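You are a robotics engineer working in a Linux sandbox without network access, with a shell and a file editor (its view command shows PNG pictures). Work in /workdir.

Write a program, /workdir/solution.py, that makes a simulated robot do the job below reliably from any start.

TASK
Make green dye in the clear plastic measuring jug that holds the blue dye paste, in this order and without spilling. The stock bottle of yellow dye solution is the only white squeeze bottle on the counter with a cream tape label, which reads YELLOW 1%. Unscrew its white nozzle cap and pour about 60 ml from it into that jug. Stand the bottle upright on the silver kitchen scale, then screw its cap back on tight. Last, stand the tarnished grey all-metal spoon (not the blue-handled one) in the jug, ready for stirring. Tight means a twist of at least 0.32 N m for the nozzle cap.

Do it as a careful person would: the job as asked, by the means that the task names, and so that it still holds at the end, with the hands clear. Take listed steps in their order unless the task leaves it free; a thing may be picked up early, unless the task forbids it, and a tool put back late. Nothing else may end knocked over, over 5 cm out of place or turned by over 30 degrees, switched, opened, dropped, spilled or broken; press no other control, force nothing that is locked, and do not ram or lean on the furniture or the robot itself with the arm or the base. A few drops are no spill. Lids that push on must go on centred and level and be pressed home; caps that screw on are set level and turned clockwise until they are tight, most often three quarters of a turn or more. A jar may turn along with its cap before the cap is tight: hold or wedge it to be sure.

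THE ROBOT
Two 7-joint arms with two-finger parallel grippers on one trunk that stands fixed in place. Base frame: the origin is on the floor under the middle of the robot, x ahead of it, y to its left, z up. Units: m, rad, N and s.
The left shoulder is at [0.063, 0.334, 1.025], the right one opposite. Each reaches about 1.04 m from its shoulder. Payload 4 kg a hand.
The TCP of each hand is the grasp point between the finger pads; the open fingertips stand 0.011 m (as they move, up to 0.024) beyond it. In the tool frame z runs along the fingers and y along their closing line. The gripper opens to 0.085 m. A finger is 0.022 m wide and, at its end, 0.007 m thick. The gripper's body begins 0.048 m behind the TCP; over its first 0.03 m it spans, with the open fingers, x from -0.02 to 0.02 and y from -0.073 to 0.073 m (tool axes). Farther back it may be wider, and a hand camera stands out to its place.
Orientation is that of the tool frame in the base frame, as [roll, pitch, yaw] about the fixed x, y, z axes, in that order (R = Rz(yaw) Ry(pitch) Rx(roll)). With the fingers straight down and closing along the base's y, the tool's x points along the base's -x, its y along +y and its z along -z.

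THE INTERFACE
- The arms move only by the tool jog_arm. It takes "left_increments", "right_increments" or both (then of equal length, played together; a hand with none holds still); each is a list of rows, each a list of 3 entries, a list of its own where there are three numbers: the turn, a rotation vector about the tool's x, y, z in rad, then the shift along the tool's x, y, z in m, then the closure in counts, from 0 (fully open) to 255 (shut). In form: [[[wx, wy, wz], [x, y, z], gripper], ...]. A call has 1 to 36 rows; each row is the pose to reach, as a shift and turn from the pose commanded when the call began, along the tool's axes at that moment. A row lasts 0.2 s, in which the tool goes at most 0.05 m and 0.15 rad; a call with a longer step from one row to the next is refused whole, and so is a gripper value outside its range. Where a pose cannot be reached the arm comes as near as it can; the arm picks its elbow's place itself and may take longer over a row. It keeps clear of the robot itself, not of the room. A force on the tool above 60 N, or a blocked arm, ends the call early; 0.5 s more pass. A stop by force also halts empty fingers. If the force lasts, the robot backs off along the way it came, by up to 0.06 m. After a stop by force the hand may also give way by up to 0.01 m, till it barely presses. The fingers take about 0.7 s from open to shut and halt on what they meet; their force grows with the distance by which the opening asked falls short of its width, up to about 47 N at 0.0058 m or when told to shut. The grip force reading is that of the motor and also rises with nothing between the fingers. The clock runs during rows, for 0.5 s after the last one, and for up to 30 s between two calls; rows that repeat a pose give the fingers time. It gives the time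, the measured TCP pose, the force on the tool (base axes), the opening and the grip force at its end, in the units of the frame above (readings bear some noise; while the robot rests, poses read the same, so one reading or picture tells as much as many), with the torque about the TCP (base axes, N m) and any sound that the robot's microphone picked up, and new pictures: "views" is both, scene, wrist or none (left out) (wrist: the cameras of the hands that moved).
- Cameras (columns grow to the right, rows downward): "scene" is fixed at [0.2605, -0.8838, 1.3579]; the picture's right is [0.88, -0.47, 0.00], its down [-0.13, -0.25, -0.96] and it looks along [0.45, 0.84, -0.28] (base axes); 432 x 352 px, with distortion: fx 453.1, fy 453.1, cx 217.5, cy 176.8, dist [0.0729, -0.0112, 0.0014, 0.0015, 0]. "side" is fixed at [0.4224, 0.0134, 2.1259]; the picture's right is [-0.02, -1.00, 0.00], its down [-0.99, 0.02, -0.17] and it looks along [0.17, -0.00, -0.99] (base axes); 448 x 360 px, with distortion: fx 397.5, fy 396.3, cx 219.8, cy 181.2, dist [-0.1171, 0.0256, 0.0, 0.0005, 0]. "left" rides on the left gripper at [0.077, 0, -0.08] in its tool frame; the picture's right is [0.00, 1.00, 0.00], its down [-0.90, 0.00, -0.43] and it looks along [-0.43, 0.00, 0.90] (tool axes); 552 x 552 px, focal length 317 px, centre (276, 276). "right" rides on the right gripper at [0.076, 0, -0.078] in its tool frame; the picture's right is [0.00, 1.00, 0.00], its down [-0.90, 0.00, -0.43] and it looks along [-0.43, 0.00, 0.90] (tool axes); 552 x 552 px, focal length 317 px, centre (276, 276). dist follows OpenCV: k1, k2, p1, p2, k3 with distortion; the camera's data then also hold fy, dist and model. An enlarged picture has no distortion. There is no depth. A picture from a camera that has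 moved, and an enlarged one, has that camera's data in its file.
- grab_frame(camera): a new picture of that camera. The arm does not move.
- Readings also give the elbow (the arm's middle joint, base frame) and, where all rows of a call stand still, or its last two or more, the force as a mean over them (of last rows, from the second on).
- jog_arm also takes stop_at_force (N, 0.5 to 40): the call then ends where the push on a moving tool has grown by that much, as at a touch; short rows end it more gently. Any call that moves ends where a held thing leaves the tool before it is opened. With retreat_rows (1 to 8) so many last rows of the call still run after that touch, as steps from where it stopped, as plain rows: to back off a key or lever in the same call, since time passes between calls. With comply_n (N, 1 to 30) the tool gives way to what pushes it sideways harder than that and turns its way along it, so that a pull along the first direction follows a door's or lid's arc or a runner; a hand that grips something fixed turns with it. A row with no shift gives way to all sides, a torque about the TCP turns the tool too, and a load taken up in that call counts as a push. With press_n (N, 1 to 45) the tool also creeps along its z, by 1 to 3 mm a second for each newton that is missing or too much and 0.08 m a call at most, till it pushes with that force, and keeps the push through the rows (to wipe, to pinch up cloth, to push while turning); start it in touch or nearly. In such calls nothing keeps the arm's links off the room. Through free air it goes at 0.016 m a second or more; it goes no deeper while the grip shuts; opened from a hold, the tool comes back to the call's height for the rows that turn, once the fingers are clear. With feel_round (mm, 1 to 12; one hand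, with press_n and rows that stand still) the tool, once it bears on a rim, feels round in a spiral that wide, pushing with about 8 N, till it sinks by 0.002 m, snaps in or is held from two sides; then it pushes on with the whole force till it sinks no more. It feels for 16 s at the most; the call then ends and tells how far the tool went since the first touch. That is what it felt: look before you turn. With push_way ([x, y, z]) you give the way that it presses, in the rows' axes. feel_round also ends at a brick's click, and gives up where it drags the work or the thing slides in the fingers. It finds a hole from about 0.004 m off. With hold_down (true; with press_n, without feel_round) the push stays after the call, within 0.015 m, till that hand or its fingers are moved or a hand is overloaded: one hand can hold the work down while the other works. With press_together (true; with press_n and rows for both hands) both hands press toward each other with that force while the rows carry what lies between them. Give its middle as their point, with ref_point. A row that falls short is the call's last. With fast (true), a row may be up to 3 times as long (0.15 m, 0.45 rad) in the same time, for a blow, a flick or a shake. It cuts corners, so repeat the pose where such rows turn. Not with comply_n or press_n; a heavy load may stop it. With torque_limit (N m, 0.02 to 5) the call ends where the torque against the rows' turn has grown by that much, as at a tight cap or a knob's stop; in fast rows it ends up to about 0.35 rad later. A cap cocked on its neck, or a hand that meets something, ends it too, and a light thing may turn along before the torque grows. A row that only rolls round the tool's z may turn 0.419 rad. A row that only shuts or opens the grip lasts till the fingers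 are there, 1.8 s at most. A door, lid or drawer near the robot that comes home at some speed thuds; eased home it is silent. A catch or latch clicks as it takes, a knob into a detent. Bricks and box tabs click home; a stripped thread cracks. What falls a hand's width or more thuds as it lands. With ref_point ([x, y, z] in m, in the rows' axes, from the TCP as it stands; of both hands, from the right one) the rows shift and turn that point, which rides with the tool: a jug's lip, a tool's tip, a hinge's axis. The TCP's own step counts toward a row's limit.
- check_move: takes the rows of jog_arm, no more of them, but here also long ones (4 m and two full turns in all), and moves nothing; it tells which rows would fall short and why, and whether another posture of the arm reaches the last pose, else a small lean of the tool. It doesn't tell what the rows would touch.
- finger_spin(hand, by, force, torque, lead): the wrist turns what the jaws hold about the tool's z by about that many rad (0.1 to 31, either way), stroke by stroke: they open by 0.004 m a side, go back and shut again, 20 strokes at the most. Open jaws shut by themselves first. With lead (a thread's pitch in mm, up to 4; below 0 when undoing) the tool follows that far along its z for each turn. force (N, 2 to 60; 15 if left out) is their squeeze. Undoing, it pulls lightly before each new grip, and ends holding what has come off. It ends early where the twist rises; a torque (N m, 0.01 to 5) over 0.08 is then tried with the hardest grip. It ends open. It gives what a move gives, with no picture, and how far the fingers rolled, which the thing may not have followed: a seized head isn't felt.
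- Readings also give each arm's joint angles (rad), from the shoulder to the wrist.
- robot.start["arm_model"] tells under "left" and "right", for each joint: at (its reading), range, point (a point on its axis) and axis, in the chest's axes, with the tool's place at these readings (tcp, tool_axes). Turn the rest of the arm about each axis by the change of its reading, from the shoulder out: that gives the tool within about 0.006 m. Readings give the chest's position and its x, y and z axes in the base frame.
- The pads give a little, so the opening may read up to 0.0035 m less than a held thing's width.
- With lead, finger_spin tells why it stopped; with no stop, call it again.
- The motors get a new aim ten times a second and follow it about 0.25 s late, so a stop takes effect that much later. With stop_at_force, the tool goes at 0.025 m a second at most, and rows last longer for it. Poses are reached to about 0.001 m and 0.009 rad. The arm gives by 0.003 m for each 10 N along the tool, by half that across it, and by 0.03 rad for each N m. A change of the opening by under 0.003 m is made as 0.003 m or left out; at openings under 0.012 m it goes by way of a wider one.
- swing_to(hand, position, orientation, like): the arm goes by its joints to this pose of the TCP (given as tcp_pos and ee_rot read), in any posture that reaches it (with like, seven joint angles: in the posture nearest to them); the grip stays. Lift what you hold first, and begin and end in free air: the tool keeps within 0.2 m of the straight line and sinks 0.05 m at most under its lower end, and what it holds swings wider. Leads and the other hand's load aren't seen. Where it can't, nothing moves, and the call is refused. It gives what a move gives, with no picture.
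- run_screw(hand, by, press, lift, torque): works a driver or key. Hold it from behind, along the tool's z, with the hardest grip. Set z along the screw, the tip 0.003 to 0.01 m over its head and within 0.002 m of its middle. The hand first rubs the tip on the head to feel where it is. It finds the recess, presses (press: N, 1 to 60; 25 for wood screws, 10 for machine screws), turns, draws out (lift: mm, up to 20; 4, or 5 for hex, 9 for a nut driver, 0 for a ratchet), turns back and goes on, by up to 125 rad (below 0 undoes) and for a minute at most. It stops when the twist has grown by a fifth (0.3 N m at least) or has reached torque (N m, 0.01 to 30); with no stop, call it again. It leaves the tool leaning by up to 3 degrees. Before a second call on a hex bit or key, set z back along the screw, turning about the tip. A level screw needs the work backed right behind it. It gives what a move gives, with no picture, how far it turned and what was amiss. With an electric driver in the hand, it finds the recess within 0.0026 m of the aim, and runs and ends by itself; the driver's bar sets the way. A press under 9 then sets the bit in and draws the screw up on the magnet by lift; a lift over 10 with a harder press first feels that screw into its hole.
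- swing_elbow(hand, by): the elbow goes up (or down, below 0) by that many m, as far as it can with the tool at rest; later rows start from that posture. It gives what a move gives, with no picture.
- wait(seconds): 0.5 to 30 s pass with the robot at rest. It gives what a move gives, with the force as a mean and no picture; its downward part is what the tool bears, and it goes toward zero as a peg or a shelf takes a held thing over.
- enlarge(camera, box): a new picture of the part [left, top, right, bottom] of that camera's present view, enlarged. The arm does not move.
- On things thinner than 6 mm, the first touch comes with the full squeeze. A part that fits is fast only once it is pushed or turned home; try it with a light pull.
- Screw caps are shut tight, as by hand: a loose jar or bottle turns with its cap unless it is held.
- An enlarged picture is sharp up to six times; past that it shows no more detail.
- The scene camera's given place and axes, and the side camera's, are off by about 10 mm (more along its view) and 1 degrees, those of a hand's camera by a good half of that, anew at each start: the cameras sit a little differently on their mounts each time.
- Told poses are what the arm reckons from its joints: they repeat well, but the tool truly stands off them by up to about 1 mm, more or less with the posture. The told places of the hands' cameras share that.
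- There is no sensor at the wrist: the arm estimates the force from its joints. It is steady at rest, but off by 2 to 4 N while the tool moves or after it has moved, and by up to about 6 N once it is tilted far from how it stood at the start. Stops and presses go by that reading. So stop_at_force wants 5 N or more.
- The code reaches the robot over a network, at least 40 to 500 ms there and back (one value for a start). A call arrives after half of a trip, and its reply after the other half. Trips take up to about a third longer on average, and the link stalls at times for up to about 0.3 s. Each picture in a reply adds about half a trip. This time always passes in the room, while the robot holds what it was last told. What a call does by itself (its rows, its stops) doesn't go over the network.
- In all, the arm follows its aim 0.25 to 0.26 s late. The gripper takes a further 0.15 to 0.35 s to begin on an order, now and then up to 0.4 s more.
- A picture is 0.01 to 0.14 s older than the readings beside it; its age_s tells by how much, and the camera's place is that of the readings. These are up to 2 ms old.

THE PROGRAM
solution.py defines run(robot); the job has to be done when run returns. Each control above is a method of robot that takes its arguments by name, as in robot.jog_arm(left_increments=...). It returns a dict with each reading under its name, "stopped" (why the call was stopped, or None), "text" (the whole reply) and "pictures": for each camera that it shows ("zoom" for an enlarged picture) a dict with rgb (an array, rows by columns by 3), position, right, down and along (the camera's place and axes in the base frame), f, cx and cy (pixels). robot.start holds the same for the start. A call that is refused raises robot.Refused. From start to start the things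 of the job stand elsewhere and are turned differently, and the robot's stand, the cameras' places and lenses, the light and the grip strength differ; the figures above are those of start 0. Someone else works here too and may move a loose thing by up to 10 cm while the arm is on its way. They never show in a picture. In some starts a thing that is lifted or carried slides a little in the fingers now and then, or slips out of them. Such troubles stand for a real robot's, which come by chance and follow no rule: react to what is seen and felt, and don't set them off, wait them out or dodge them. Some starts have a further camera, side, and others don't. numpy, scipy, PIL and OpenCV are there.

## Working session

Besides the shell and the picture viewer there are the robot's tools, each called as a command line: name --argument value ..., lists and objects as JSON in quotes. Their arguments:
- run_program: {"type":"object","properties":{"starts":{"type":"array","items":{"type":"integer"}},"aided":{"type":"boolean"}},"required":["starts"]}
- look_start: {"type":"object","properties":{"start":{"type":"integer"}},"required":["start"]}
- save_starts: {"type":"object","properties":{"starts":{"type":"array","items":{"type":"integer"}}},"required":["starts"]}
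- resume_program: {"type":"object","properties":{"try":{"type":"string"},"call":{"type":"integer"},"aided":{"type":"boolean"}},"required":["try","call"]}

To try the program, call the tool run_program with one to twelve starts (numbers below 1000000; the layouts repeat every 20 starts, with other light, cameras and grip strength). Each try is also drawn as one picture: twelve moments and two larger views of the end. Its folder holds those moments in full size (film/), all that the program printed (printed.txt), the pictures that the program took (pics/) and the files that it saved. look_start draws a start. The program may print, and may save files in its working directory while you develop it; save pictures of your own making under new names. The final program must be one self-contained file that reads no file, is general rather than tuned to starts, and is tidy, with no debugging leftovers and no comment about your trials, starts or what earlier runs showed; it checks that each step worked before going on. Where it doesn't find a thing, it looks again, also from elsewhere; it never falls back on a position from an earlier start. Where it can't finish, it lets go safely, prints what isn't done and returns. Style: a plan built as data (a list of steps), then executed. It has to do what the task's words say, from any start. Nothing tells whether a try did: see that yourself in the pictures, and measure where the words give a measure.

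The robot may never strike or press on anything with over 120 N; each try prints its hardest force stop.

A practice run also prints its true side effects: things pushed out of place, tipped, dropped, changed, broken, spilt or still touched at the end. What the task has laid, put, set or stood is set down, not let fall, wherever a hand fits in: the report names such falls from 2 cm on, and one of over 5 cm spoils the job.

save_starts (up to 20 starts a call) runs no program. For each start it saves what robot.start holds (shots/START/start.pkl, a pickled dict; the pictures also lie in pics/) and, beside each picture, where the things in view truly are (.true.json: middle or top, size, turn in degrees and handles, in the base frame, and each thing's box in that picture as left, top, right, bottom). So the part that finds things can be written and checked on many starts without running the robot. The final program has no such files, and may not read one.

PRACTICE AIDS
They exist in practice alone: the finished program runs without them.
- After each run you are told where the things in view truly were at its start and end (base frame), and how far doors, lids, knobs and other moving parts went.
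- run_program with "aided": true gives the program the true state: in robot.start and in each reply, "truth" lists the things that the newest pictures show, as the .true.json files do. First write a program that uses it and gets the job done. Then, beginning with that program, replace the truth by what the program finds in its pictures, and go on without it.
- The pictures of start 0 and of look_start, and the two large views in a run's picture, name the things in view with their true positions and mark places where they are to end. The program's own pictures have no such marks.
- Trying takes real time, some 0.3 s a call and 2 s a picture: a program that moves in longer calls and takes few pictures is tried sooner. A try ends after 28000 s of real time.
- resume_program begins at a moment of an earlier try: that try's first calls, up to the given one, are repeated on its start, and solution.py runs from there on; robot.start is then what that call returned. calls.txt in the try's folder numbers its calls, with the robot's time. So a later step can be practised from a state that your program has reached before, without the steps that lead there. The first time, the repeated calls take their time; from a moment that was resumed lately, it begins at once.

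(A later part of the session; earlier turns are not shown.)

```bash
cd /workdir; cat dev/part2.py
```

```text
# ---------------------------------------------------------------- the arms

OPEN, SHUT = 0, 255
WRIST_DOWN = [0, 0.2, 0, 1.6, 0, 0.9, 0]        # postures to start the search for joint angles from
WRIST_UP = [0.8, 0.6, 0, 1.8, -0.5, -0.8, 0.3]


class Arm:
    """One arm: its readings, the pose it was last told, and its kinematics."""

    def __init__(self, robot, hand, both):
        self.robot, self.hand, self.both = robot, hand, both
        self.mount, self.grip = np.eye(4), OPEN
        self.read(robot.start)
        self.aimed = self.at
        model = robot.start["arm_model"][hand]
        chest = pose(robot.start["chest position"], np.transpose(robot.start["chest axes"]))
        self.zero, self.limits = np.array(model["at"]), np.transpose(model["range"])
        self.points, self.axes = place(chest, model["point"]), np.array(model["axis"]) @ chest[:3, :3].T
        self.tool = chest @ pose(model["tcp"], Rotation.from_matrix(np.transpose(model["tool_axes"])).as_matrix())
        self.shoulder = self.points[1]

    def read(self, reply):
        def value(name):
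            return np.array(reply[f"{self.hand}_{name}"])
        if f"{self.hand}_tcp_pos" in reply:
            self.at = pose(value("tcp_pos"), Rotation.from_euler("xyz", value("ee_rot")).as_matrix())
            self.joints, self.width = value("joint angles"), float(value("grip_width"))
            self.force, self.torque = value("force"), value("ft_torque")

    def call(self, control, **arguments):
        reply = getattr(self.robot, control)(**arguments)
        for arm in self.both:
            arm.read(reply)
        if reply.get("stopped"):
            report(f"  {self.hand} stopped: {reply['stopped']}")
        return reply

    def posture(self, frame, seed):
        """Joint angles that reach the frame with some room to spare, or None."""
        low, high = self.limits + [[0.05, 0.05, 0.05, 0.25, 0.05, 0.05, 0.05], [-0.05] * 7]
        joints = np.clip(np.array(seed, float), low, high)
        for _ in range(80):
            moved, lines = np.eye(4), []
            for point, axis, change in zip(self.points, self.axes, joints - self.zero):
                lines.append((place(moved, point), moved[:3, :3] @ axis))
                spin = cv2.Rodrigues(axis * change)[0]
                moved = moved @ pose(point - spin @ point, spin)
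            tool = moved @ self.tool
            error = np.r_[frame[:3, 3] - tool[:3, 3], 0.3 * turn_between(tool, frame)]
            if np.linalg.norm(error) < 2e-4:
                return joints
            points, axes = np.transpose(lines, (1, 0, 2))
            slope = np.c_[np.cross(axes, tool[:3, 3] - points), 0.3 * axes].T
            for _ in range(2):
                change = slope.T @ np.linalg.solve(slope @ slope.T + 1e-4 * np.eye(6), error)
                slope[:, ((joints <= low) & (change < 0)) | ((joints >= high) & (change > 0))] = 0
            joints = np.clip(joints + change * min(1, 0.3 / (abs(change).max() + 1e-9)), low, high)
        return None

    def play(self, frames, **options):
        """Goes through the frames, a row each. Tells why it stopped, or None."""
        for first in range(0, len(frames), 36):
            part = frames[first:first + 36]
            steps = [np.linalg.inv(self.aimed) @ frame for frame in part]
            rows = [[Rotation.from_matrix(step[:3, :3]).as_rotvec().tolist(), step[:3, 3].tolist(), self.grip]
                    for step in steps]
            reply = self.call("jog_arm", **{f"{self.hand}_increments": rows}, views="none", **options)
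            self.aimed = self.at if reply["stopped"] else part[-1]
            if reply["stopped"]:
                return reply["stopped"]
        return None

    def go(self, *goals, step=0.035, spin=0.13, **options):
        """Goes to each goal in a straight line."""
        frames, start = [], self.aimed
        for goal in goals:
            shift, rotation = goal[:3, 3] - start[:3, 3], turn_between(start, goal)
            count = max(1, math.ceil(np.linalg.norm(shift) / step), math.ceil(np.linalg.norm(rotation) / spin))
            frames += [pose(start[:3, 3] + shift * k / count, turn(rotation * k / count) @ start[:3, :3])
                       for k in range(1, count + 1)]
            start = goal
        return self.play(frames, **options)

    def travel(self, *goals, **options):
        """Goes through free air, and makes sure of arriving."""
        for _ in range(3):
            stopped = self.go(*goals, **options)
            miss = apart(self.at, goals[-1]), np.linalg.norm(turn_between(self.at, goals[-1]))
            if stopped or (miss[0] < 0.003 and miss[1] < 0.02):
                return stopped
            report(f"  {self.hand} missed by {miss}")
            self.aimed, goals = self.at, goals[-1:]
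        raise Trouble(f"the {self.hand} hand cannot reach {goals[-1][:3, 3].round(2)}")

    def swing(self, frame, seed=WRIST_DOWN):
        """Goes by the joints, in the posture nearest to the seed. Tells whether it got there."""
        joints = self.posture(frame, seed)
        if joints is None:
            return False
        try:
            reply = self.call("swing_to", hand=self.hand, position=frame[:3, 3].tolist(), like=joints.tolist(),
                              orientation=Rotation.from_matrix(frame[:3, :3]).as_euler("xyz").tolist())
        except self.robot.Refused as refusal:
            report(f"  {self.hand} swing refused: {refusal}")
            return False
        self.aimed = self.at if reply["stopped"] else frame
        return not reply["stopped"]

    def reach(self, frame, seed=WRIST_DOWN):
        """Goes to a far pose in free air, by the joints if it can."""
        if not self.swing(frame, seed):
            self.travel(frame)

    def set_grip(self, grip):
        self.grip = grip
        self.play([self.aimed])

    def rest(self, seconds):
        self.call("wait", seconds=seconds)

    def look(self, hide_fingers=True):
        return Shot(self.call("grab_frame", camera=self.hand)["pictures"][self.hand], self.hand, self.mount, hide_fingers)


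class Job:
    """The two arms and what is known of the things."""

    def __init__(self, robot):
        arms = []
        arms += [Arm(robot, hand, arms) for hand in ("left", "right")]
        self.left, self.right = arms
        self.arms = {"left": self.left, "right": self.right}
        self.places = {}                # kind -> frame on the counter
        self.held_bottle = None         # frames in the holding tool's frame
        self.held_cap = None
        self.held_spoon = None
        self.seat = CAP_SEAT
        self.poured = 0.0

    def bottle(self):
        return self.left.at @ self.held_bottle

    def search(self, kind, centre, reach=0.16):
        """Looks for a thing from one place after another."""
        area = np.clip([(middle - reach, middle + reach) for middle in centre[:2]], *np.transpose(WORK_AREA)[..., None])
        shots = []
        for hand, *view in kind.views:
            if self.arms[hand].swing(vantage([*centre[:2], COUNTER + kind.height], *view)):
                shots.append(self.arms[hand].look())
                frame = kind.among(shots, area, 8)
                if frame is not None:
                    return self.note(kind, frame, shots)
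        raise Trouble(f"the {kind.name} was not found")

    def note(self, kind, frame, shots):
        self.places[kind] = spout_turned(shots, frame) if kind is JUG_KIND else frame
        report(f"  {kind.name} at {frame[:2, 3].round(4)} {math.degrees(bearing(self.places[kind][:3, 0])):.0f}")
        return self.places[kind]

    def still_there(self, kind, shot):
        """Refines a thing's place from a new picture. False if it has gone."""
        frame = kind.near([shot], self.places[kind])
        if frame is not None:
            self.places[kind] = frame
        return frame is not None

    def watch(self, kind):
        """Brings the right camera to bear on the jug or the scale."""
        self.right.reach(vantage(self.places[kind][:3, 3] + UP * kind.height, *kind.views[0][1:]))

    def moved(self, kind):
        """Looks at the watched thing again; if it has been moved, finds it and says so."""
        shot, before = self.right.look(), self.places[kind]
        if not self.still_there(kind, shot):
            area = [(middle - 0.14, middle + 0.14) for middle in before[:2, 3]]
            frame = kind.among([shot], area, 4)
            if frame is None:
                self.search(kind, before[:3, 3])
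            else:
                self.note(kind, frame, [shot])
        return apart(before, self.places[kind]) > 0.004


# ---------------------------------------------------------------- survey

SURVEY = [    # hand, target, azimuth, dip, distance, roll
    ("right", (0.68, -0.22, 0.94), 72, 52, 0.43, 0),
    ("right", (0.68, -0.22, 0.94), 40, 52, 0.45, -45),
    ("left", (0.68, -0.08, 0.94), -15, 45, 0.48, 0),
    ("left", (0.68, -0.08, 0.94), -35, 72, 0.38, 0),
    ("left", (0.68, -0.10, 0.94), -85, 50, 0.45, 0),
    ("left", (0.68, -0.08, 0.94), -55, 52, 0.45, 45),
    ("left", (0.62, 0.40, 0.90), -25, 68, 0.40, 0),
    ("right", (0.68, -0.22, 0.94), -35, 65, 0.40, 0),
    ("right", (0.68, -0.22, 0.94), 0, 45, 0.48, 0),
    ("right", (0.68, -0.26, 0.94), 25, 70, 0.38, 0),
]
ZONES = {BOTTLE_KIND: (0.70, -0.16), JUG_KIND: (0.62, -0.02), SCALE_KIND: (0.70, -0.35), SPOON_KIND: (0.62, 0.40)}


def survey(job):
    shots = [job.arms[hand].look() for hand, *view in SURVEY if job.arms[hand].swing(vantage(*view))]
    mounts, agreeing = calibrate(shots)
    report(f"  {len(shots)} views, {agreeing} features, mounts {[(m[:3, 3] * 1000).round(1) for m in mounts.values()]}")
    if agreeing < 60:
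        raise Trouble("the hand cameras could not be calibrated")
    for hand, mount in mounts.items():
        job.arms[hand].mount = mount
    for kind, centre in ZONES.items():
        frame = kind.among(shots, WORK_AREA, 16 if kind is BOTTLE_KIND else 6)
        if frame is None:
            job.search(kind, centre, 0.35)
        else:
            job.note(kind, frame, shots)


# ---------------------------------------------------------------- the bottle in the left hand

GRIP_HEIGHT = 0.086
BOTTLE_IN_HAND = pose([-GRIP_HEIGHT, 0, 0.003], [[0, 0, 1], [0, -1, 0], [1, 0, 0]])     # its x runs along the fingers


def upright(foot, azimuth):
    return pose(foot, turn(UP * azimuth))


def around_bottle(foot, azimuth, back=0.0):
    return upright(foot - heading(azimuth) * back, azimuth) @ np.linalg.inv(BOTTLE_IN_HAND)


def jug_outline(jug):
    """Points round the jug's rim, spout and handle."""
    rim = [heading(angle) * (JUG_RADIUS + 0.002) for angle in np.arange(36) * math.pi / 18]
    return place(jug, rim + [[0.067, 0, 0], [-0.075, 0, 0], [-0.092, 0.01, 0], [-0.092, -0.01, 0]])


def free_azimuth(job, foot, liked):
    """The way from which the level left hand can get round a bottle here with most room."""
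    jug = jug_outline(job.places[JUG_KIND])
    scale = place(job.places[SCALE_KIND], SCALE(None)[0][0]) if foot[2] < COUNTER + 0.01 else np.zeros((1, 3))

    def room(azimuth, points, behind, half_width):
        back, side = -(points - foot) @ heading(azimuth), abs((points - foot) @ heading(azimuth + math.pi / 2))
        beside = (back > behind[0]) & (back < behind[-1])
        return np.min(side - np.interp(back, behind, half_width), where=beside, initial=0.03)

    def merit(azimuth):
        hand = room(azimuth, jug, [-0.04, -0.02, 0.01, 0.045, 0.22, 0.45], [0.035, 0.054, 0.057, 0.074, 0.074, 0.055])
        return min(hand, 0.015 + room(azimuth, scale, [0.08, 0.27], [0.02, 0.02])) - 0.015 * abs(azimuth - liked)

    for azimuth in sorted(np.radians(np.arange(-75, 46, 2.5)), key=merit, reverse=True):
        ends = around_bottle(foot, azimuth), around_bottle(foot + UP * 0.15, azimuth, 0.10)
        if all(job.left.posture(end, WRIST_UP) is not None for end in ends):
            report(f"  approach {math.degrees(azimuth):.1f} merit {merit(azimuth):.3f}")
            if merit(azimuth) < -0.015:
                break
            return azimuth
    raise Trouble("the left hand has no room round the bottle")


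def see_held_bottle(job, doubt=1.0):
    """Measures how the bottle sits in the left hand."""
    left = job.left
    if not 0.044 < left.width < 0.056:
        raise Trouble("the bottle is not in the left hand")
    grip = pose(UP * GRIP_HEIGHT)
    for spread in (doubt, 3.0):
        shot = left.look(hide_fingers=False)
        frame, part = fit([shot], moved_by(HELD_BOTTLE, -GRIP_HEIGHT * UP), job.bottle() @ grip,
                          np.multiply([0.0015, 0.001, 0.002, 0.008, 0.02, 0], spread), 4.0 * spread ** 0.5, 0.003)
        change = np.linalg.inv(left.at @ BOTTLE_IN_HAND @ grip) @ frame
        report(f"  held bottle {(change[:3, 3] * 1000).round(1)} {np.degrees(turn_between(np.eye(4), change)).round(1)} {part:.2f}")
        if part > 0.5:
            job.held_bottle = np.linalg.inv(left.at) @ frame @ np.linalg.inv(grip)
            return shot
    raise Trouble("the bottle cannot be made out in the left hand")


def moved_by(outline, shift):
    def shifted_outline(eyes):
        points, ways = outline(eyes - np.float32(shift))
        return points + np.float32(shift), ways
    return shifted_outline


def holding(job, bottle):
    """The left tool's pose that puts the held bottle at this frame."""
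    return bottle @ np.linalg.inv(job.held_bottle)


def close_on_bottle(job):
    job.left.set_grip(SHUT)
    job.held_bottle = BOTTLE_IN_HAND
    return see_held_bottle(job)


def take_bottle(job):
    left = job.left
    for _ in range(4):
        foot = job.places[BOTTLE_KIND][:3, 3]
        azimuth = free_azimuth(job, foot, radians(-10))
        job.watch(SCALE_KIND)
        left.reach(around_bottle(foot + UP * 0.15, azimuth, 0.10), WRIST_UP)
        for back in (0.10, 0.05, 0.0):
            left.travel(around_bottle(job.places[BOTTLE_KIND][:3, 3], azimuth, back), step=0.015 + back / 6)
            if back and not job.still_there(BOTTLE_KIND, left.look()):
                break
        else:
            try:
                shot = close_on_bottle(job)
                job.seat = see_cap(job, shot, CAP_SEAT)[2, 3]
                return
            except Trouble:
                job.held_bottle = None
                left.set_grip(OPEN)
        withdraw_left(job)
        job.search(BOTTLE_KIND, foot)
    raise Trouble("the bottle could not be gripped")


def withdraw_left(job):
    left = job.left
    back = shifted(left.aimed, -left.aimed[:3, 2] * 0.09)
    left.travel(back, pose([*back[:2, 3], max(back[2, 3], COUNTER + 0.26)], back[:3, :3]), step=0.025)


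# ---------------------------------------------------------------- the cap in the right hand

CAP_DIP = radians(60)
CAP_IN_HAND = 0.0123        # the cap's top lies this far beyond the TCP
CAP_RELEASE = 90
LEAD = 0.0039               # rise of the cap in a turn
< truncated lines 335-381 >
...d_cap,
                      [0.002, 0.002, 0.002, 0.05, 0.05, 0], 4.0, 0.01)
    change = np.linalg.inv(right.at @ job.held_cap) @ frame
    report(f"  held cap {(change[:3, 3] * 1000).round(1)} {np.degrees(turn_between(np.eye(4), change)).round(1)} {part:.2f}")
    if part > 0.4:
        job.held_cap = np.linalg.inv(right.at) @ frame


def grip_cap(job, top, azimuth):
    right = job.right
    right.go(around_cap(top, azimuth), step=0.012)
    right.set_grip(SHUT)
    if not 0.033 < right.width < 0.042:
        raise Trouble("the right hand missed the cap")
    job.held_cap = np.linalg.inv(around_cap(top, azimuth)) @ upright(top, azimuth)


def release_cap(job):
    job.right.set_grip(CAP_RELEASE)
    job.held_cap = None


def unscrew_cap(job):
    left, right = job.left, job.right
    for _ in range(4):
        span = stroke_span(job, place(job.bottle(), UP * job.seat))
        if span:
            break
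        nearer = shifted(left.aimed, -left.aimed[:3, 2] * 0.03)
        left.travel(shifted(left.aimed, UP * 0.004), shifted(nearer, UP * 0.004), nearer, step=0.008)
        see_held_bottle(job)
    else:
        raise Trouble("the right hand cannot reach the cap")
    seat, sweep = place(job.bottle(), UP * job.seat), span[1] - span[0]
    right.reach(backed(around_cap(seat + UP * 0.03, span[0]), 0.08))
    right.grip = CAP_RELEASE
    right.travel(around_cap(seat + UP * 0.03, span[0]), step=0.02)
    seen, part = fit([right.look()], CAP_FROM_ABOVE, pose(seat), [0.002, 0.002, 0, 0, 0, 0], 3.0, 0.01)
    report(f"  cap from above {((seen[:3, 3] - seat) * 1000).round(1)} {part:.2f}")
    if part > 0.4:
        seat = (seat + seen[:3, 3]) / 2
    for done in np.arange(0, 3 * math.tau, sweep):
        top = seat + UP * LEAD * min(done / math.tau, 1.4)
        grip_cap(job, top, span[0])
        stroke(job, top, sweep, LEAD)
        if done + sweep > radians(400) and cap_lifts_off(job):
            break
        release_cap(job)
        stroke(job, top, -sweep, 0, pace=radians(8))
    else:
        raise Trouble("the cap does not come off")
    lifted = shifted(right.aimed, UP * 0.018)
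    right.travel(lifted, backed(lifted, 0.08), step=0.012)
    see_held_cap(job)
    liquid_level(see_held_bottle(job), job.bottle())


def cap_lifts_off(job):
    """Pulls gently: a cap that is still on lifts the bottle and the left hand with it."""
    before, height = job.right.aimed, job.left.at[2, 3]
    job.right.go(shifted(before, UP * 0.007), step=0.002)
    report(f"  pull lifts the left hand by {(job.left.at[2, 3] - height) * 1000:.1f}")
    if job.left.at[2, 3] - height < 0.001:
        return True
    job.right.go(before, step=0.003)
    return False


# ---------------------------------------------------------------- pouring

DOSE = 60.0
LIP = np.array([0, -NECK_RADIUS, NECK_TOP])
POUR_PATH = np.array([    # tilt in degrees, then the lip's place beside and over the middle of the jug's rim
    [0, 0.075, 0.182], [15, 0.060, 0.165], [30, 0.045, 0.130], [45, 0.028, 0.088], [60, 0.012, 0.054],
    [72, 0.004, 0.037], [80, 0.003, 0.030], [90, 0.003, 0.022]])


def pouring(job, tilt):
    """The left tool's pose for this tilt, from the jug's left side."""
    beside, over = (np.interp(math.degrees(tilt), POUR_PATH[:, 0], POUR_PATH[:, k]) for k in (1, 2))
    axes = turn([tilt, 0, 0])
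    return holding(job, pose(job.places[JUG_KIND][:3, 3] + [0, beside, JUG_HEIGHT + over] - axes @ LIP, axes))


def tip(job, start, end, pace):
    count = math.ceil(abs(end - start) / pace) + 1
    return [pouring(job, tilt) for tilt in np.linspace(start, end, count)[1:]]


def contents(job):
    """The ml in the bottle, held upright and still."""
    for _ in range(3):
        job.left.rest(2.0)
        level = liquid_level(see_held_bottle(job), job.bottle())
        if level is not None:
            return millilitres(level)
    return None


def pour_once(job, start, keep, lag):
    """Tips the bottle till it keeps so many ml, and rights it. Gives the tilt it reached."""
    left = job.left
    dry, final = tilt_that_keeps(start) - radians(12), tilt_that_keeps(keep) + lag
    left.play(tip(job, 0, dry, radians(4)))
    for _ in range(3):
        see_held_bottle(job)
        if not job.moved(JUG_KIND):
            break
        left.travel(shifted(left.aimed, UP * 0.07), shifted(pouring(job, dry), UP * 0.07), step=0.015)
        left.travel(pouring(job, dry), step=0.015)
    left.go(pouring(job, dry), step=0.005, spin=0.03)
    left.play(tip(job, dry, final, radians(1.2)) + [pouring(job, final)] * 18)
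    reached = lean(job.bottle())
    report(f"  tilt {math.degrees(final):.2f} reached {math.degrees(reached):.2f}")
    left.play(tip(job, final, dry, radians(3)) + [pouring(job, dry)] * 4 + tip(job, dry, 0, radians(4)))
    return reached


def pour_dose(job):
    left = job.left
    job.watch(SCALE_KIND)
    raised = pouring(job, 0)
    left.travel(pose([*left.aimed[:2, 3], raised[2, 3]], left.aimed[:3, :3]), raised, step=0.02)
    job.watch(JUG_KIND)
    job.moved(JUG_KIND)
    left.travel(pouring(job, 0), step=0.02)
    full = now = contents(job)
    if full is None:
        raise Trouble("the level in the bottle cannot be seen")
    lag = POUR_LAG
    for _ in range(4):
        reached = pour_once(job, now, full - DOSE, lag)
        now = contents(job)
        if now is None:
            job.poured = DOSE
            print("the level after the pour cannot be seen; the dose goes by the tilt alone")
            return
        job.poured = full - now
        lag = reached - tilt_that_keeps(now)
        report(f"  full {full:.1f} now {now:.1f} poured {job.poured:.1f} lag {math.degrees(lag):.2f}")
        if job.poured > DOSE - 6:
            return
    raise Trouble(f"only {job.poured:.0f} ml came out")


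# ---------------------------------------------------------------- on the scale

def pan_middle(job):
    return place(job.places[SCALE_KIND], [-0.008, 0, SCALE_HEIGHT])


def stand_on_scale(job):
    left = job.left
    job.watch(SCALE_KIND)
    job.moved(SCALE_KIND)
    for _ in range(4):
        azimuth = free_azimuth(job, pan_middle(job), radians(-40))
        over = holding(job, upright(pan_middle(job) + UP * 0.12, azimuth))
        left.travel(pose([*left.aimed[:2, 3], over[2, 3]], left.aimed[:3, :3]), over, step=0.02, spin=0.08)
        if not job.moved(SCALE_KIND):
            break
    for height, step in ((0.012, 0.015), (0.003, 0.003), (-0.0008, 0.001)):
        if height > 0:
            see_held_bottle(job)
        left.go(holding(job, upright(pan_middle(job) + UP * height, azimuth)), step=step, spin=0.04)
    left.set_grip(40)
    job.held_bottle = None
    left.rest(1.5)
    stood, part = fit([left.look(hide_fingers=False)], HELD_BOTTLE, upright(pan_middle(job), azimuth),
                      [0.002, 0.002, 0.001, 0.01, 0.01, 0], 4.0, 0.003)
    report(f"  stands {stood[:3, 3].round(4)} lean {math.degrees(lean(stood)):.1f} {part:.2f}")
    if part < 0.5 or lean(stood) > radians(5):
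        raise Trouble("the bottle does not stand upright on the scale")
    job.places[BOTTLE_KIND] = upright(np.r_[stood[:2, 3], pan_middle(job)[2]], azimuth)


def set_cap_on_neck(job, azimuth):
    """Brings the held cap level over the neck, centres it by eye and lowers it on."""
    right = job.right

    def carrying(top):
        return upright(top, azimuth) @ np.linalg.inv(job.held_cap)

    hover = NECK_TOP + CAP_HEIGHT + 0.002
    top = place(job.bottle(), UP * hover)
    right.reach(backed(carrying(top + UP * 0.02), 0.08))
    see_held_cap(job)
    right.travel(carrying(top + UP * 0.015), step=0.015)
    for _ in range(4):
        right.go(carrying(top), step=0.005)
        cap = see_cap(job, job.left.look(hide_fingers=False), hover, 1.5)
        error = place(job.bottle(), cap[:3, 3]) - place(job.bottle(), UP * hover)
        top = top - error
        if np.linalg.norm(error[:2]) < 0.0006:
            break
    top = top + UP * (job.seat + 0.0035 - hover)
    right.go(carrying(top), step=0.002)
    return top


def twist(job):
    """The torque between the hands, from both arms' readings."""
    return (job.right.torque[2] - job.left.torque[2]) / 2


def screw_cap_on(job):
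    left, right = job.left, job.right
    bottle = job.places[BOTTLE_KIND]
    left.go(bottle @ np.linalg.inv(BOTTLE_IN_HAND), step=0.004)
    close_on_bottle(job)
    span = stroke_span(job, place(job.bottle(), UP * job.seat))
    if span is None:
        raise Trouble("the right hand cannot reach over the scale")
    sweep = span[1] - span[0]
    top = set_cap_on_neck(job, span[1])
    see_cap(job, left.look(hide_fingers=False), job.seat + 0.006, 2.0)
    height = job.seat + 0.005
    for count in range(16):
        if count:
            grip_cap(job, np.r_[top[:2], place(job.bottle(), UP * height)[2]], span[1])
        slack = twist(job)
        stopped = stroke(job, top, -sweep, LEAD, radians(6.5 if height > job.seat + 0.0012 else 3.5), torque_limit=0.6)
        torque = twist(job) - slack
        report(f"  stroke {count} twist {torque:.2f} slack {slack:.2f} force {right.force} {stopped}")
        release_cap(job)
        right.aimed = right.at if stopped else right.aimed
        stroke(job, top, span[1] - bearing(right.aimed[:3, 2]), 0, pace=radians(8))
        cap = see_cap(job, see_held_bottle(job), height)
        height = cap[2, 3]
        if torque > 0.5 and height < job.seat + 0.001:
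            return
    raise Trouble("the cap does not come tight")


def let_go_of_bottle(job):
    left, right = job.left, job.right
    lifted = shifted(right.aimed, UP * 0.025)
    right.travel(lifted, backed(lifted, 0.09), step=0.02)
    job.watch(SCALE_KIND)
    foot = job.bottle()[:3, 3]
    left.set_grip(OPEN)
    job.held_bottle = None
    left.travel(shifted(left.aimed, -left.aimed[:3, 2] * 0.06), step=0.015)
    job.places[BOTTLE_KIND] = pose([*foot[:2], pan_middle(job)[2]])
    standing = job.still_there(BOTTLE_KIND, left.look())
    left.travel(shifted(left.aimed, UP * 0.16 - left.aimed[:3, 2] * 0.02))
    if not standing:
        raise Trouble("the bottle is not seen standing on the scale")


# ---------------------------------------------------------------- the spoon

SPOON_GRIP = np.array([-0.062, 0, 0.0233])      # the TCP in the spoon's frame, the fingertips on the counter
SPOON_TIP = np.array([0.094, 0, 0.002])
SPOON_IN_HAND = np.linalg.inv(pose(SPOON_GRIP, aim(math.pi, math.pi / 2)))
SPOON_LEAN, SPOON_AZIMUTH = radians(38), radians(-30)


def over_spoon(job, height):
    return shifted(job.places[SPOON_KIND] @ np.linalg.inv(SPOON_IN_HAND), UP * height)


def clear_of_spoon(job):
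    """A pose high over the counter's front, turned as for the grip."""
    high = over_spoon(job, 0.24)
    return shifted(high, [min(0.0, 0.48 - high[0, 3]), 0, 0])


def see_held_spoon(job, shots):
    left = job.left
    grip = pose([SPOON_GRIP[0], 0, 0.003])
    frame, part = fit(shots, moved_by(SPOON, -grip[:3, 3]), left.at @ job.held_spoon @ grip,
                      [0.004, 0.001, 0.002, 0.05, 0.08, 0.02], 4.0, 0.003)
    change = np.linalg.inv(left.at @ SPOON_IN_HAND @ grip) @ frame
    report(f"  held spoon {(change[:3, 3] * 1000).round(1)} {np.degrees(turn_between(np.eye(4), change)).round(1)} {part:.2f}")
    if part > 0.4:
        job.held_spoon = np.linalg.inv(left.at) @ frame @ np.linalg.inv(grip)


def take_spoon(job):
    left = job.left
    for _ in range(5):
        left.reach(clear_of_spoon(job))
        left.grip = 110
        for height in (0.10, 0.03):
            left.travel(over_spoon(job, height))
            if not job.still_there(SPOON_KIND, left.look(hide_fingers=False)):
                break
        else:
            left.grip = 150
            left.go(over_spoon(job, 0.012), step=0.006)
            left.go(over_spoon(job, 0.0), step=0.003)
            left.set_grip(SHUT)
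            left.go(over_spoon(job, 0.02), step=0.005)
            report(f"  spoon width {left.width}")
            if 0.010 < left.width < 0.021:
                job.held_spoon = SPOON_IN_HAND
                left.travel(over_spoon(job, 0.10), clear_of_spoon(job), step=0.025)
                return
        left.grip = OPEN
        left.travel(over_spoon(job, 0.10), clear_of_spoon(job))
        job.search(SPOON_KIND, job.places[SPOON_KIND][:3, 3])
    raise Trouble("the spoon could not be picked up")


def spoon_in_jug(job, height):
    """The spoon's frame, leaning as it will in the jug, with its tip this high over the counter."""
    axes = aim(SPOON_AZIMUTH, SPOON_LEAN) @ SPOON_IN_HAND[:3, :3]
    tip_place = job.places[JUG_KIND][:3, 3] - heading(SPOON_AZIMUTH) * 0.028 + UP * height
    return pose(tip_place - axes @ SPOON_TIP, axes)


def stand_spoon(job):
    left = job.left

    def carrying(height):
        return spoon_in_jug(job, height) @ np.linalg.inv(job.held_spoon)

    job.watch(JUG_KIND)
    job.moved(JUG_KIND)
    left.reach(shifted(carrying(JUG_HEIGHT + 0.05), [-0.08, 0.12, 0]))
    for _ in range(4):
        left.travel(carrying(JUG_HEIGHT + 0.035), step=0.025)
        if not job.moved(JUG_KIND):
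            break
    for height, step in ((0.06, 0.015), (0.015, 0.01), (0.005, 0.002)):
        if height > 0.01:
            see_held_spoon(job, [left.look(hide_fingers=False), job.right.look()])
        left.go(carrying(height), step=step, spin=0.04)
    left.set_grip(150)
    job.held_spoon = None
    left.travel(shifted(left.aimed, -left.aimed[:3, 2] * 0.10), step=0.015)
    frame, part = fit([left.look(hide_fingers=False), job.right.look()], SPOON, spoon_in_jug(job, 0.004),
                      [0.004, 0.006, 0.004, 0.15, 0.05, 0.08], 4.0, 0.003)
    report(f"  spoon stands {place(frame, SPOON_TIP).round(3)} {frame[:3, 0].round(2)} {part:.2f}")
    if part < 0.3:
        raise Trouble("the spoon is not seen standing in the jug")


def clear_hands(job):
    job.left.grip = job.right.grip = OPEN
    for arm in (job.left, job.right):
        arm.travel(shifted(arm.aimed, [-0.03, 0, max(0.0, COUNTER + 0.30 - arm.aimed[2, 3])]))


# ---------------------------------------------------------------- the plan

PLAN = [
    ("find the bottle, jug, scale and spoon", survey),
    ("take hold of the stock bottle", take_bottle),
    ("unscrew its cap", unscrew_cap),
    ("pour 60 ml into the jug", pour_dose),
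    ("stand the bottle on the scale", stand_on_scale),
    ("screw its cap on tight", screw_cap_on),
    ("let go of the bottle", let_go_of_bottle),
    ("pick up the grey spoon", take_spoon),
    ("stand the spoon in the jug", stand_spoon),
    ("take the hands clear", clear_hands),
]


def run(robot):
    job = Job(robot)
    for number, (what, step) in enumerate(PLAN):
        print(what)
        try:
            step(job)
        except (Trouble, robot.Refused) as trouble:
            print(f"stopped: {trouble}")
            print("not done: " + "; ".join(what for what, _ in PLAN[number:]))
            return
    print(f"done, with about {job.poured:.0f} ml poured")
```

```bash
cd /workdir; sed -n 328,386p dev/part2.py; cat dev/part1.py dev/part2.py > dev/sol.py; wc -l dev/sol.py
```

```text
# ---------------------------------------------------------------- the cap in the right hand

CAP_DIP = radians(60)
CAP_IN_HAND = 0.0123        # the cap's top lies this far beyond the TCP
CAP_RELEASE = 90
LEAD = 0.0039               # rise of the cap in a turn


def around_cap(top, azimuth):
    axes = aim(azimuth, CAP_DIP)
    return pose(top - CAP_IN_HAND * axes[:, 2], axes)


def backed(frame, distance):
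    return shifted(frame, -frame[:3, 2] * distance)


def stroke_span(job, top):
    """Azimuths between which the right hand can swing round a cap here, or None."""
    middle = bearing(top - job.right.shoulder)
    for half in np.radians([45, 36, 27]):
        span = (middle - half, middle + half)
        ends = [backed(around_cap(top + UP * 0.03, azimuth), back) for azimuth in span for back in (0, 0.08)]
        if all(job.right.posture(end, WRIST_DOWN) is not None for end in ends):
            return span
    return None


def stroke(job, top, angle, lead, pace=radians(6.5), **options):
    """Turns the right hand about the upright line through the cap."""
    count = math.ceil(abs(angle) / pace)
    return job.right.play([shifted(turned(job.right.aimed, UP * part, top), UP * lead * part / math.tau)
                           for part in np.arange(1, count + 1) * angle / count], **options)


def see_cap(job, shot, height, doubt=1.0):
    """The cap's frame on or over the neck, in the bottle's frame, as the left camera sees it."""
    bottle = job.bottle()
    frame, part = fit([shot], CAP_FROM_SIDE, bottle @ pose(UP * height),
                      np.multiply([0.0012, 0.0012, 0.0015, 0.02, 0.02, 0], doubt), 4.0, 0.003)
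    cap = np.linalg.inv(bottle) @ frame
    report(f"  cap on bottle {(cap[:3, 3] * 1000).round(1)} {np.degrees(turn_between(np.eye(4), cap)).round(1)} {part:.2f}")
    if part < 0.35:
        raise Trouble("the cap cannot be made out on the bottle")
    return cap


def see_held_cap(job):
    """Measures how the cap sits in the right hand."""
    right = job.right
    if not 0.033 < right.width < 0.042:
        raise Trouble("the cap is not in the right hand")
    frame, part = fit([right.look(hide_fingers=False)], CAP_FROM_ABOVE, right.at @ job.held_cap,
                      [0.002, 0.002, 0.002, 0.05, 0.05, 0], 4.0, 0.01)
    change = np.linalg.inv(right.at @ job.held_cap) @ frame
    report(f"  held cap {(change[:3, 3] * 1000).round(1)} {np.degrees(turn_between(np.eye(4), change)).round(1)} {part:.2f}")
    if part > 0.4:
        job.held_cap = np.linalg.inv(right.at) @ frame
1232 dev/sol.py
```

run_program --starts '[0]' --aided true

```text
start 0: the program ran to its end; ended at 288 s after 130 calls; force stops 0; side effects: stock yellow is still touched; picture: runs/014_start0/film.png
truly, at the start (base frame, m): dye stock bottle middle [0.744, -0.221, 0.981], turned -11.0 degrees; plastic measuring jug middle [0.665, -0.011, 0.956], turned -149.0 degrees; kitchen scale pan top [0.748, -0.35, 0.918], turned -90.0 degrees; tarnished spoon middle [0.665, 0.417, 0.904], turned -87.0 degrees; mixing jug top [0.65, -0.02, 0.904], turned -149.0 degrees; ringed tablespoon measure middle [0.698, 0.044, 0.905], turned 166.0 degrees; blue-handled spoon middle [0.662, 0.205, 0.906], turned 73.0 degrees
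truly, at the end (base frame, m): dye stock bottle middle [0.736, -0.348, 0.999], turned -42.0 degrees; plastic measuring jug middle [0.69, -0.051, 0.956], turned -159.0 degrees; kitchen scale pan top [0.748, -0.35, 0.918], turned -90.0 degrees; tarnished spoon middle [0.665, 0.417, 0.904], turned -87.0 degrees; mixing jug top [0.674, -0.058, 0.904], turned -159.0 degrees; nozzle cap middle [0.736, -0.348, 1.086], turned -17.0 degrees; kitchen scale middle [0.73, -0.35, 0.909], turned -90.0 degrees; kitchen scale tare button middle [0.644, -0.405, 0.919], slid to -0.0 (shut 0.0, open 0.002); nozzle cap middle [0.94, -0.325, 0.917], turned -90.0 degrees; narrow powder spatula middle [0.841, -0.12, 0.904], turned -87.0 degrees; paper towel middle [0.857, -0.14, 0.9], its own corners [[0.769, -0.056, 0.9], [0.796, -0.245, 0.9], [0.945, -0.223, 0.9], [0.918, -0.035, 0.9]], 100% lying open; wide powder spatula middle [0.868, -0.126, 0.904], turned -85.0 degrees; dial middle [0.915, -0.64, 0.948], turned to 0.0 degrees (shut 0.0, open 355.0); kitchen timer middle [0.915, -0.64, 0.917], turned -80.0 degrees; funnel middle [1.07, -0.25, 0.944], turned -90.0 degrees; half-teaspoon measure middle [0.811, -0.013, 0.902], turned 40.0 degrees
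truly, parts that move: kitchen scale tare button slides from 0 (shut) to 2 (open) mm: -0 at the start, -0 to -0 on the way, -0 at the end; dial turns from 0 (shut) to 355 (open) degrees: 0 at the start, 0 to 0 on the way, 0 at the end; spoon ring turns from -40 (shut) to 40 (open) degrees: -0 at the start, -0.1 to -0 on the way, -0.1 at the end; eighth-teaspoon measure turns from -70 (shut) to 70 (open) degrees: -0 at the start, -0 to -0 on the way, -0 at the end
/workdir/dev/sol.py:785: UserWarning: Gimbal lock detected. Setting third angle to zero since it is not possible to uniquely determine all angles.
  left.reach(around_bottle(foot + UP * 0.15, azimuth, 0.10), WRIST_UP)
== stopped: the cap cannot be made out on the bottle
```

```bash
cd /workdir; cat runs/014_start0/lines.txt
```

```text
  0     0 == find the bottle, jug, scale and spoon
 20    58  10 views, 752 features, mounts [array([-3.2,  2.5,  2.4]), array([ -9.1,  -5.3, -12.2])]
 20    58  stock bottle at [ 0.7443 -0.2219] 0
 20    58  jug at [ 0.6501 -0.0216] -153
 20    58  scale at [ 0.7472 -0.3485] 0
 20    58  grey spoon at [0.6645 0.4165] -87
 20    58 == take hold of the stock bottle
 20    58  approach -10.0 merit 0.030
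 24    85  stock bottle near [ 0.7482 -0.223 ] 0.73
 26    87  stock bottle near [ 0.7477 -0.223 ] 0.79
 29    91  held bottle [-0.8 -1.6  0.4] [0.5 0.2 0. ] 0.69
 29    91  cap on bottle [ -0.3   0.2 163.3] [-0.4 -1.2 -0. ] 0.70
 29    91 == unscrew its cap
 32   101  cap from above [-2.4  0.1  0. ] 0.70
 56   155  pull lifts the left hand by -0.3
 58   157  held cap [-1.  -0.4 -2. ] [-0.3  0.6  0. ] 0.95
 59   157  held bottle [-0.7 -1.4  0.6] [ 0.3 -0.5 -0. ] 0.63
 59   157  level [(np.float64(0.0868), 0.054), (np.float64(0.1225), 0.091)] noise 0.0016
 59   157 == pour 60 ml into the jug
 63   169  jug near [ 0.6497 -0.0219] 0.66
 66   173  held bottle [-0.4 -1.7 -1. ] [ 0.4 -0.5 -0. ] 0.66
 66   173  level [(np.float64(0.0885), 0.053), (np.float64(0.124), 0.102)] noise 0.0015
 68   178  held bottle [-0.8 -1.5  1.5] [ 0.4 -0.1 -0. ] 0.74
 69   178  jug near [ 0.6488 -0.0207] 0.62
 71   187  tilt 85.11 reached 85.19
 74   196  held bottle [-0.5 -1.6 -0.7] [ 0.2 -0.3 -0. ] 0.64
 74   196  level [(np.float64(0.0593), 0.054), (np.float64(0.124), 0.104)] noise 0.0018
 74   196  full 163.1 now 108.0 poured 55.2 lag 2.53
 74   196 == stand the bottle on the scale
 76   199  scale near [ 0.7475 -0.3507] 0.87
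 76   199  approach -40.0 merit 0.030
 78   204  scale near [ 0.7477 -0.351 ] 0.71
 79   204  held bottle [ 0.3 -1.3  2. ] [ 0.2 -0.8 -0. ] 0.71
 81   208  held bottle [ 0.1 -0.9  1. ] [ 0.2 -0.9 -0. ] 0.67
 86   214  stands [ 0.7392 -0.3503  0.9184] lean 0.5 0.69
 86   214 == screw its cap on tight
 89   218  held bottle [ 0.2 -1.   0.3] [ 0.7 -0.5 -0. ] 0.64
 91   222  held cap [-0.3 -0.1 -1.4] [-0.1  0.2  0. ] 0.94
 94   225  cap on bottle [  5.8  -1.3 180.7] [ 0.1 -0.3  0. ] 0.71
 96   227  cap on bottle [ -0.7   0.1 177. ] [-0.6 -0.8  0. ] 0.63
 98   228  cap on bottle [ -3.1   1.3 175.6] [ 0.5  1.9 -0. ] 0.64
100   230  cap on bottle [  0.4  -0.5 177.1] [-0.1  1.6  0. ] 0.67
102   232  cap on bottle [  6.8   1.2 166.3] [-0.6 -4.1 -0. ] 0.48
103   236  stroke 0 twist 0.01 slack -0.09 force [1.8 0.8 1.7] None
106   241  held bottle [ 0.2 -1.1  0.6] [ 0.5 -0.4 -0. ] 0.66
106   241  cap on bottle [  0.5   0.1 166. ] [-2.7 -1.8 -0. ] 0.48
109   247  stroke 1 twist 0.01 slack -0.12 force [ 1.3  0.3 -0.6] None
112   252  held bottle [ 0.4 -1.   0.6] [ 0.4 -0.4 -0. ] 0.70
112   252  cap on bottle [  0.2  -0.3 166.1] [ 0.6 -1.9  0. ] 0.43
115   258  stroke 2 twist 0.07 slack -0.15 force [ 2.1  0.4 -1.3] None
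118   263  held bottle [ 0.4 -1.1  0.6] [ 0.4 -0.8 -0. ] 0.69
118   263  cap on bottle [  1.1  -0.1 164.6] [-0.6  1.4 -0. ] 0.46
121   270  stroke 3 twist -0.10 slack 0.10 force [ 1.2  1.8 -0.3] None
124   274  held bottle [ 0.6 -1.1  0.7] [ 0.3 -0.6 -0. ] 0.69
124   274  cap on bottle [  0.3  -0.3 160.9] [-0.4 -1.8  0. ] 0.43
127   283  stroke 4 twist 0.29 slack 0.09 force [ 0.2  0.7 -1.7] None
130   288  held bottle [ 0.5 -1.1  0.7] [ 0.3 -0.7 -0. ] 0.66
130   288  cap on bottle [  0.4  -0.1 160.8] [-0.2 -1.8 -0. ] 0.35
130   288 == stopped: the cap cannot be made out on the bottle
130   288 == not done: screw its cap on tight; let go of the bottle; pick up the grey spoon; stand the spoon in the jug; take the hands clear
```

View /workdir/runs/014_start0/film.png

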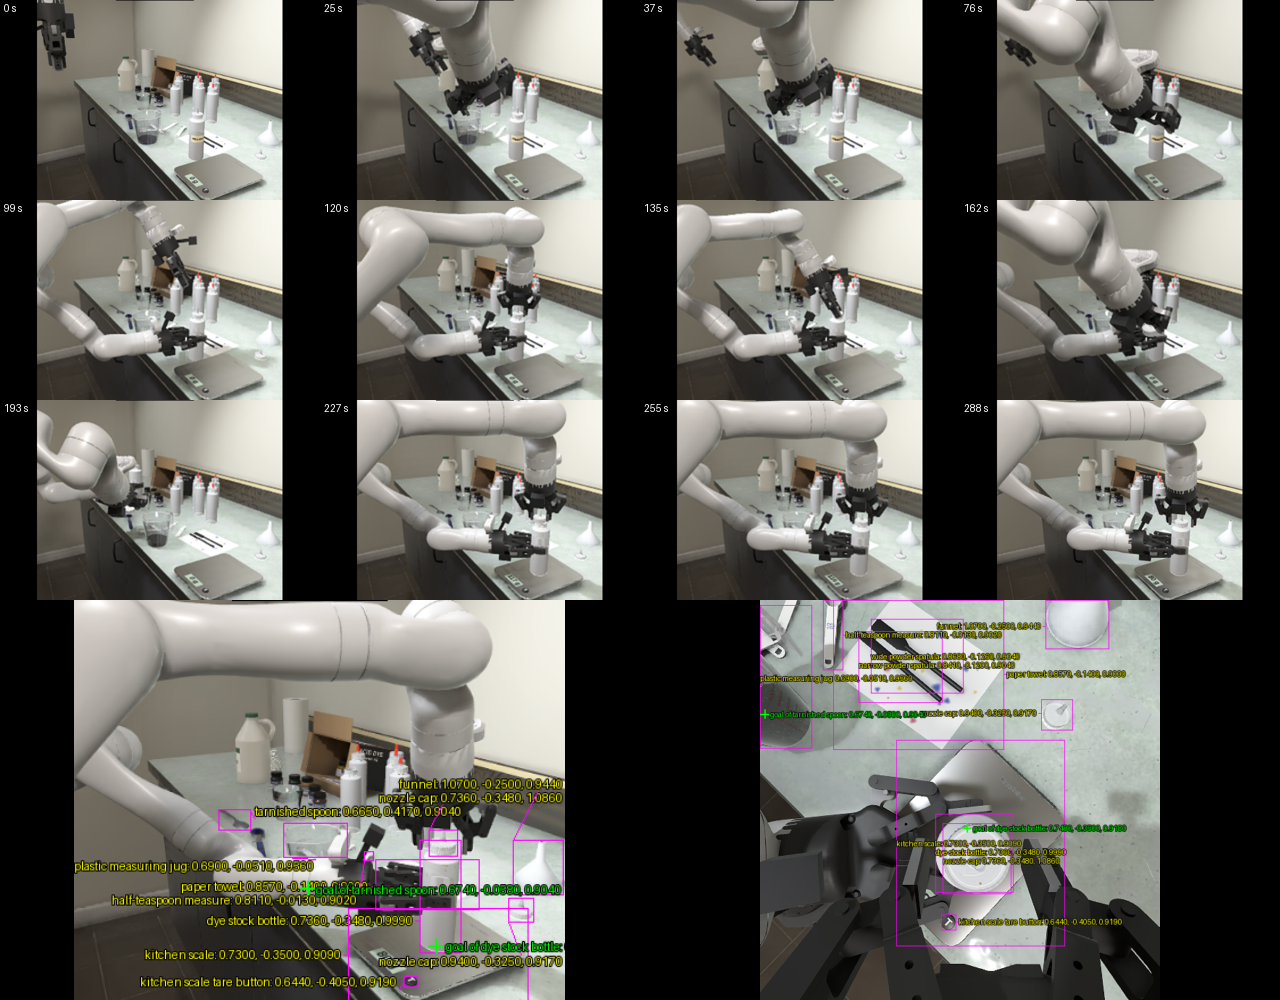

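```bash
cd /workdir; ls -la --time-style=full-iso runs/014_start0 | head -20; ls -la --time-style=full-iso runs/014_start0/pics | sed -n '4,100p' | awk '{print $7,$9}' | grep png | tr '\n' ';' | cut -c1-2500; cat > dev/lg.py <<'E'
import pickle,sys,numpy as np,cv2,glob
np.set_printoptions(precision=4,suppress=True,linewidth=190)
def load(tag):
    d=sorted(glob.glob(f'/workdir/runs/{tag}*/log.pkl'))[0]
    return pickle.load(open(d,'rb'))
def pic(p):
    q=dict(p); q['rgb']=cv2.imdecode(p['png'],1); return q
def truth(r,name):
    for t in r.get('truth') or []:
        if name in t.get('name',''): return t
E
python3 - <<'E'
import sys; sys.path.insert(0,'/workdir/dev')
from lg import *
L=load('014')['log']
for i,(n,k,r) in enumerate(L):
    if r.get('truth') and i in (1,):
        print(type(r['truth']), str(r['truth'])[:900])
E
```

```text
total 18292
drwxr-xr-x  4 agent agent     4096 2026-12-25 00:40:39.615652648 +0000 .
drwxr-xr-x 18 agent agent     4096 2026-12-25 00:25:52.639610245 +0000 ..
-rw-r--r--  1 agent agent     2580 1970-01-01 00:00:00.000000000 +0000 calls.txt
drwxr-xr-x  2 agent agent     4096 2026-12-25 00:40:39.587652647 +0000 film
-rw-r--r--  1 agent agent  1262053 1970-01-01 00:00:00.000000000 +0000 film.png
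-rw-r--r--  1 agent agent     3586 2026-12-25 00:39:23.941688257 +0000 lines.txt
-rw-r--r--  1 agent agent 17432275 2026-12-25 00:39:23.939649030 +0000 log.pkl
drwxr-xr-x  2 agent agent     4096 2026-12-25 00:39:23.838089343 +0000 pics
-rw-r--r--  1 agent agent      271 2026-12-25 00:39:23.931649030 +0000 printed.txt
-rw-r--r--  1 agent agent      101 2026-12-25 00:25:52.645844364 +0000 solution.py
00:00:00.000000000 000_left.png;00:00:00.000000000 000_right.png;00:00:00.000000000 000_scene.png;00:00:00.000000000 000_side.png;00:00:00.000000000 002_right.png;00:00:00.000000000 005_right.png;00:00:00.000000000 008_left.png;00:00:00.000000000 011_left.png;00:00:00.000000000 014_left.png;00:00:00.000000000 016_left.png;00:00:00.000000000 019_left.png;00:00:00.000000000 022_right.png;00:00:00.000000000 024_right.png;00:00:00.000000000 027_right.png;00:00:00.000000000 033_left.png;00:00:00.000000000 035_left.png;00:00:00.000000000 039_left.png;00:00:00.000000000 043_right.png;00:00:00.000000000 076_right.png;00:00:00.000000000 077_left.png;00:00:00.000000000 082_right.png;00:00:00.000000000 086_left.png;00:00:00.000000000 088_left.png;00:00:00.000000000 089_right.png;00:00:00.000000000 096_left.png;00:00:00.000000000 098_right.png;00:00:00.000000000 101_right.png;00:00:00.000000000 102_left.png;00:00:00.000000000 104_left.png;00:00:00.000000000 109_left.png;00:00:00.000000000 113_left.png;00:00:00.000000000 115_right.png;00:00:00.000000000 118_left.png;00:00:00.000000000 120_left.png;00:00:00.000000000 123_left.png;00:00:00.000000000 125_left.png;00:00:00.000000000 127_left.png;00:00:00.000000000 132_left.png;00:00:00.000000000 138_left.png;00:00:00.000000000 145_left.png;00:00:00.000000000 152_left.png;00:00:00.000000000 159_left.png;
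<class 'list'> [{'name': 'dye stock bottle', 'centre': [0.744, -0.221, 0.981], 'size': [0.051, 0.051, 0.162], 'yaw': -11.0, 'tilt': 0, 'foot_top_z': [0.9, 1.061]}, {'name': 'plastic measuring jug', 'centre': [0.665, -0.011, 0.956], 'size': [0.146, 0.111, 0.112], 'yaw': -149.0, 'tilt': 0, 'foot_top_z': [0.9, 1.012]}, {'name': 'kitchen scale pan', 'top': [0.748, -0.35, 0.918], 'size': [0.146, 0.14], 'yaw': -90.0}, {'name': 'tarnished spoon', 'centre': [0.665, 0.417, 0.904], 'size': [0.188, 0.039, 0.009], 'yaw': -87.0, 'tilt': 0, 'foot_top_z': [0.9, 0.909]}, {'name': 'mixing jug', 'top': [0.65, -0.02, 0.904], 'size': [0.056, 0.056], 'yaw': -149.0}, {'name': 'kitchen scale tare button', 'centre': [0.644, -0.405, 0.919], 'handles': [[0.644, -0.405, 0.921]], 'moves': 'slides', 'axis': [0.0, 0.0, -1.0], 'now': -0.0, 'shut_open': [0.0, 0.002]}, {'name': 'nozzle cap', 'centre': [0.744, -0.221, 1.068], 'size': [
```

```bash
cd /workdir; python3 - <<'E'
import sys; sys.path.insert(0,'/workdir/dev')
from lg import *
L=load('014')['log']
last={}
for i,(n,k,r) in enumerate(L):
    out=[]
    for nm in ('mixing jug','dye stock bottle','nozzle cap'):
        t=truth(r,nm)
        if t:
            v=(t.get('top') or t.get('centre'),t.get('yaw'),t.get('tilt'))
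            if v!=last.get(nm) : out.append((nm[:6],v)); last[nm]=v
    if out and i>19: print(i+1,n,round(r['clock']),out)
print([t for t in L[100][2]['truth'] if 'cap' in t['name']])
for i in range(72,90): 
    r=L[i][2]; print(i+1,L[i][0],r.get('left_tcp_pos'),r.get('left_elbow'),r.get('left_force'),r.get('left_joint angles'))
E
cat runs/014_start0/calls.txt | head -40 | tr '\n' ';'
```

```text
28 jog_arm 91 [('dye st', ([0.744, -0.222, 0.981], -11.0, 0)), ('nozzle', ([0.744, -0.222, 1.068], -11.0, 0))]
35 jog_arm 108 [('dye st', ([0.744, -0.223, 0.981], -11.0, 0)), ('nozzle', ([0.744, -0.223, 1.069], 79.0, 0))]
36 jog_arm 110 [('dye st', ([0.744, -0.222, 0.981], -11.0, 0)), ('nozzle', ([0.744, -0.222, 1.069], 79.0, 0))]
40 jog_arm 120 [('dye st', ([0.744, -0.223, 0.981], -11.0, 0)), ('nozzle', ([0.744, -0.223, 1.07], 169.0, 0))]
41 jog_arm 121 [('dye st', ([0.744, -0.222, 0.981], -11.0, 0)), ('nozzle', ([0.744, -0.222, 1.07], 169.0, 0))]
45 jog_arm 131 [('dye st', ([0.744, -0.223, 0.981], -11.0, 0)), ('nozzle', ([0.744, -0.223, 1.071], -100.0, 0))]
46 jog_arm 132 [('dye st', ([0.744, -0.222, 0.981], -11.0, 0)), ('nozzle', ([0.744, -0.222, 1.071], -99.0, 0))]
47 jog_arm 135 [('dye st', ([0.744, -0.223, 0.981], -11.0, 0)), ('nozzle', ([0.744, -0.223, 1.071], -99.0, 0))]
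50 jog_arm 142 [('nozzle', ([0.744, -0.223, 1.072], -9.0, 0))]
51 jog_arm 143 [('dye st', ([0.744, -0.222, 0.981], -11.0, 0)), ('nozzle', ([0.744, -0.222, 1.072], -9.0, 0))]
52 jog_arm 147 [('dye st', ([0.744, -0.223, 0.981], -11.0, 0)), ('nozzle', ([0.744, -0.223, 1.072], -9.0, 0))]
55 jog_arm 153 [('nozzle', ([0.744, -0.224, 1.073], 81.0, 0))]
56 jog_arm 155 [('dye st', ([0.744, -0.222, 0.981], -11.0, 0)), ('nozzle', ([0.745, -0.225, 1.08], 81.0, 0))]
57 jog_arm 157 [('dye st', ([0.744, -0.223, 0.981], -11.0, 0)), ('nozzle', ([0.722, -0.257, 1.167], 81.0, 0))]
1 3.9 s swing_to;2 4.2 s grab_frame;3 7.1 s swing_to;4 7.3 s grab_frame;5 19.6 s swing_to;6 19.9 s grab_frame;7 25.1 s swing_to;8 25.3 s grab_frame;9 30.7 s swing_to;10 30.9 s grab_frame;11 33.4 s swing_to;12 33.6 s grab_frame;13 36.8 s swing_to;14 37.0 s grab_frame;15 48.8 s swing_to;16 49.1 s grab_frame;17 52.9 s swing_to;18 53.1 s grab_frame;19 58.1 s swing_to;20 58.4 s grab_frame;21 76.0 s swing_to;22 83.3 s swing_to;23 85.0 s jog_arm;24 85.2 s grab_frame;25 86.8 s jog_arm;26 87.0 s grab_frame;27 88.7 s jog_arm;28 91.0 s jog_arm;29 91.2 s grab_frame;30 99.5 s swing_to;31 101.2 s jog_arm;32 101.4 s grab_frame;33 102.9 s jog_arm;34 105.0 s jog_arm;35 108.5 s jog_arm;36 109.8 s jog_arm;37 113.2 s jog_arm;38 114.1 s jog_arm;39 116.0 s jog_arm;40 119.5 s jog_arm;Traceback (most recent call last):
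  File "<stdin>", line 12, in <module>
KeyError: 'clock'
```

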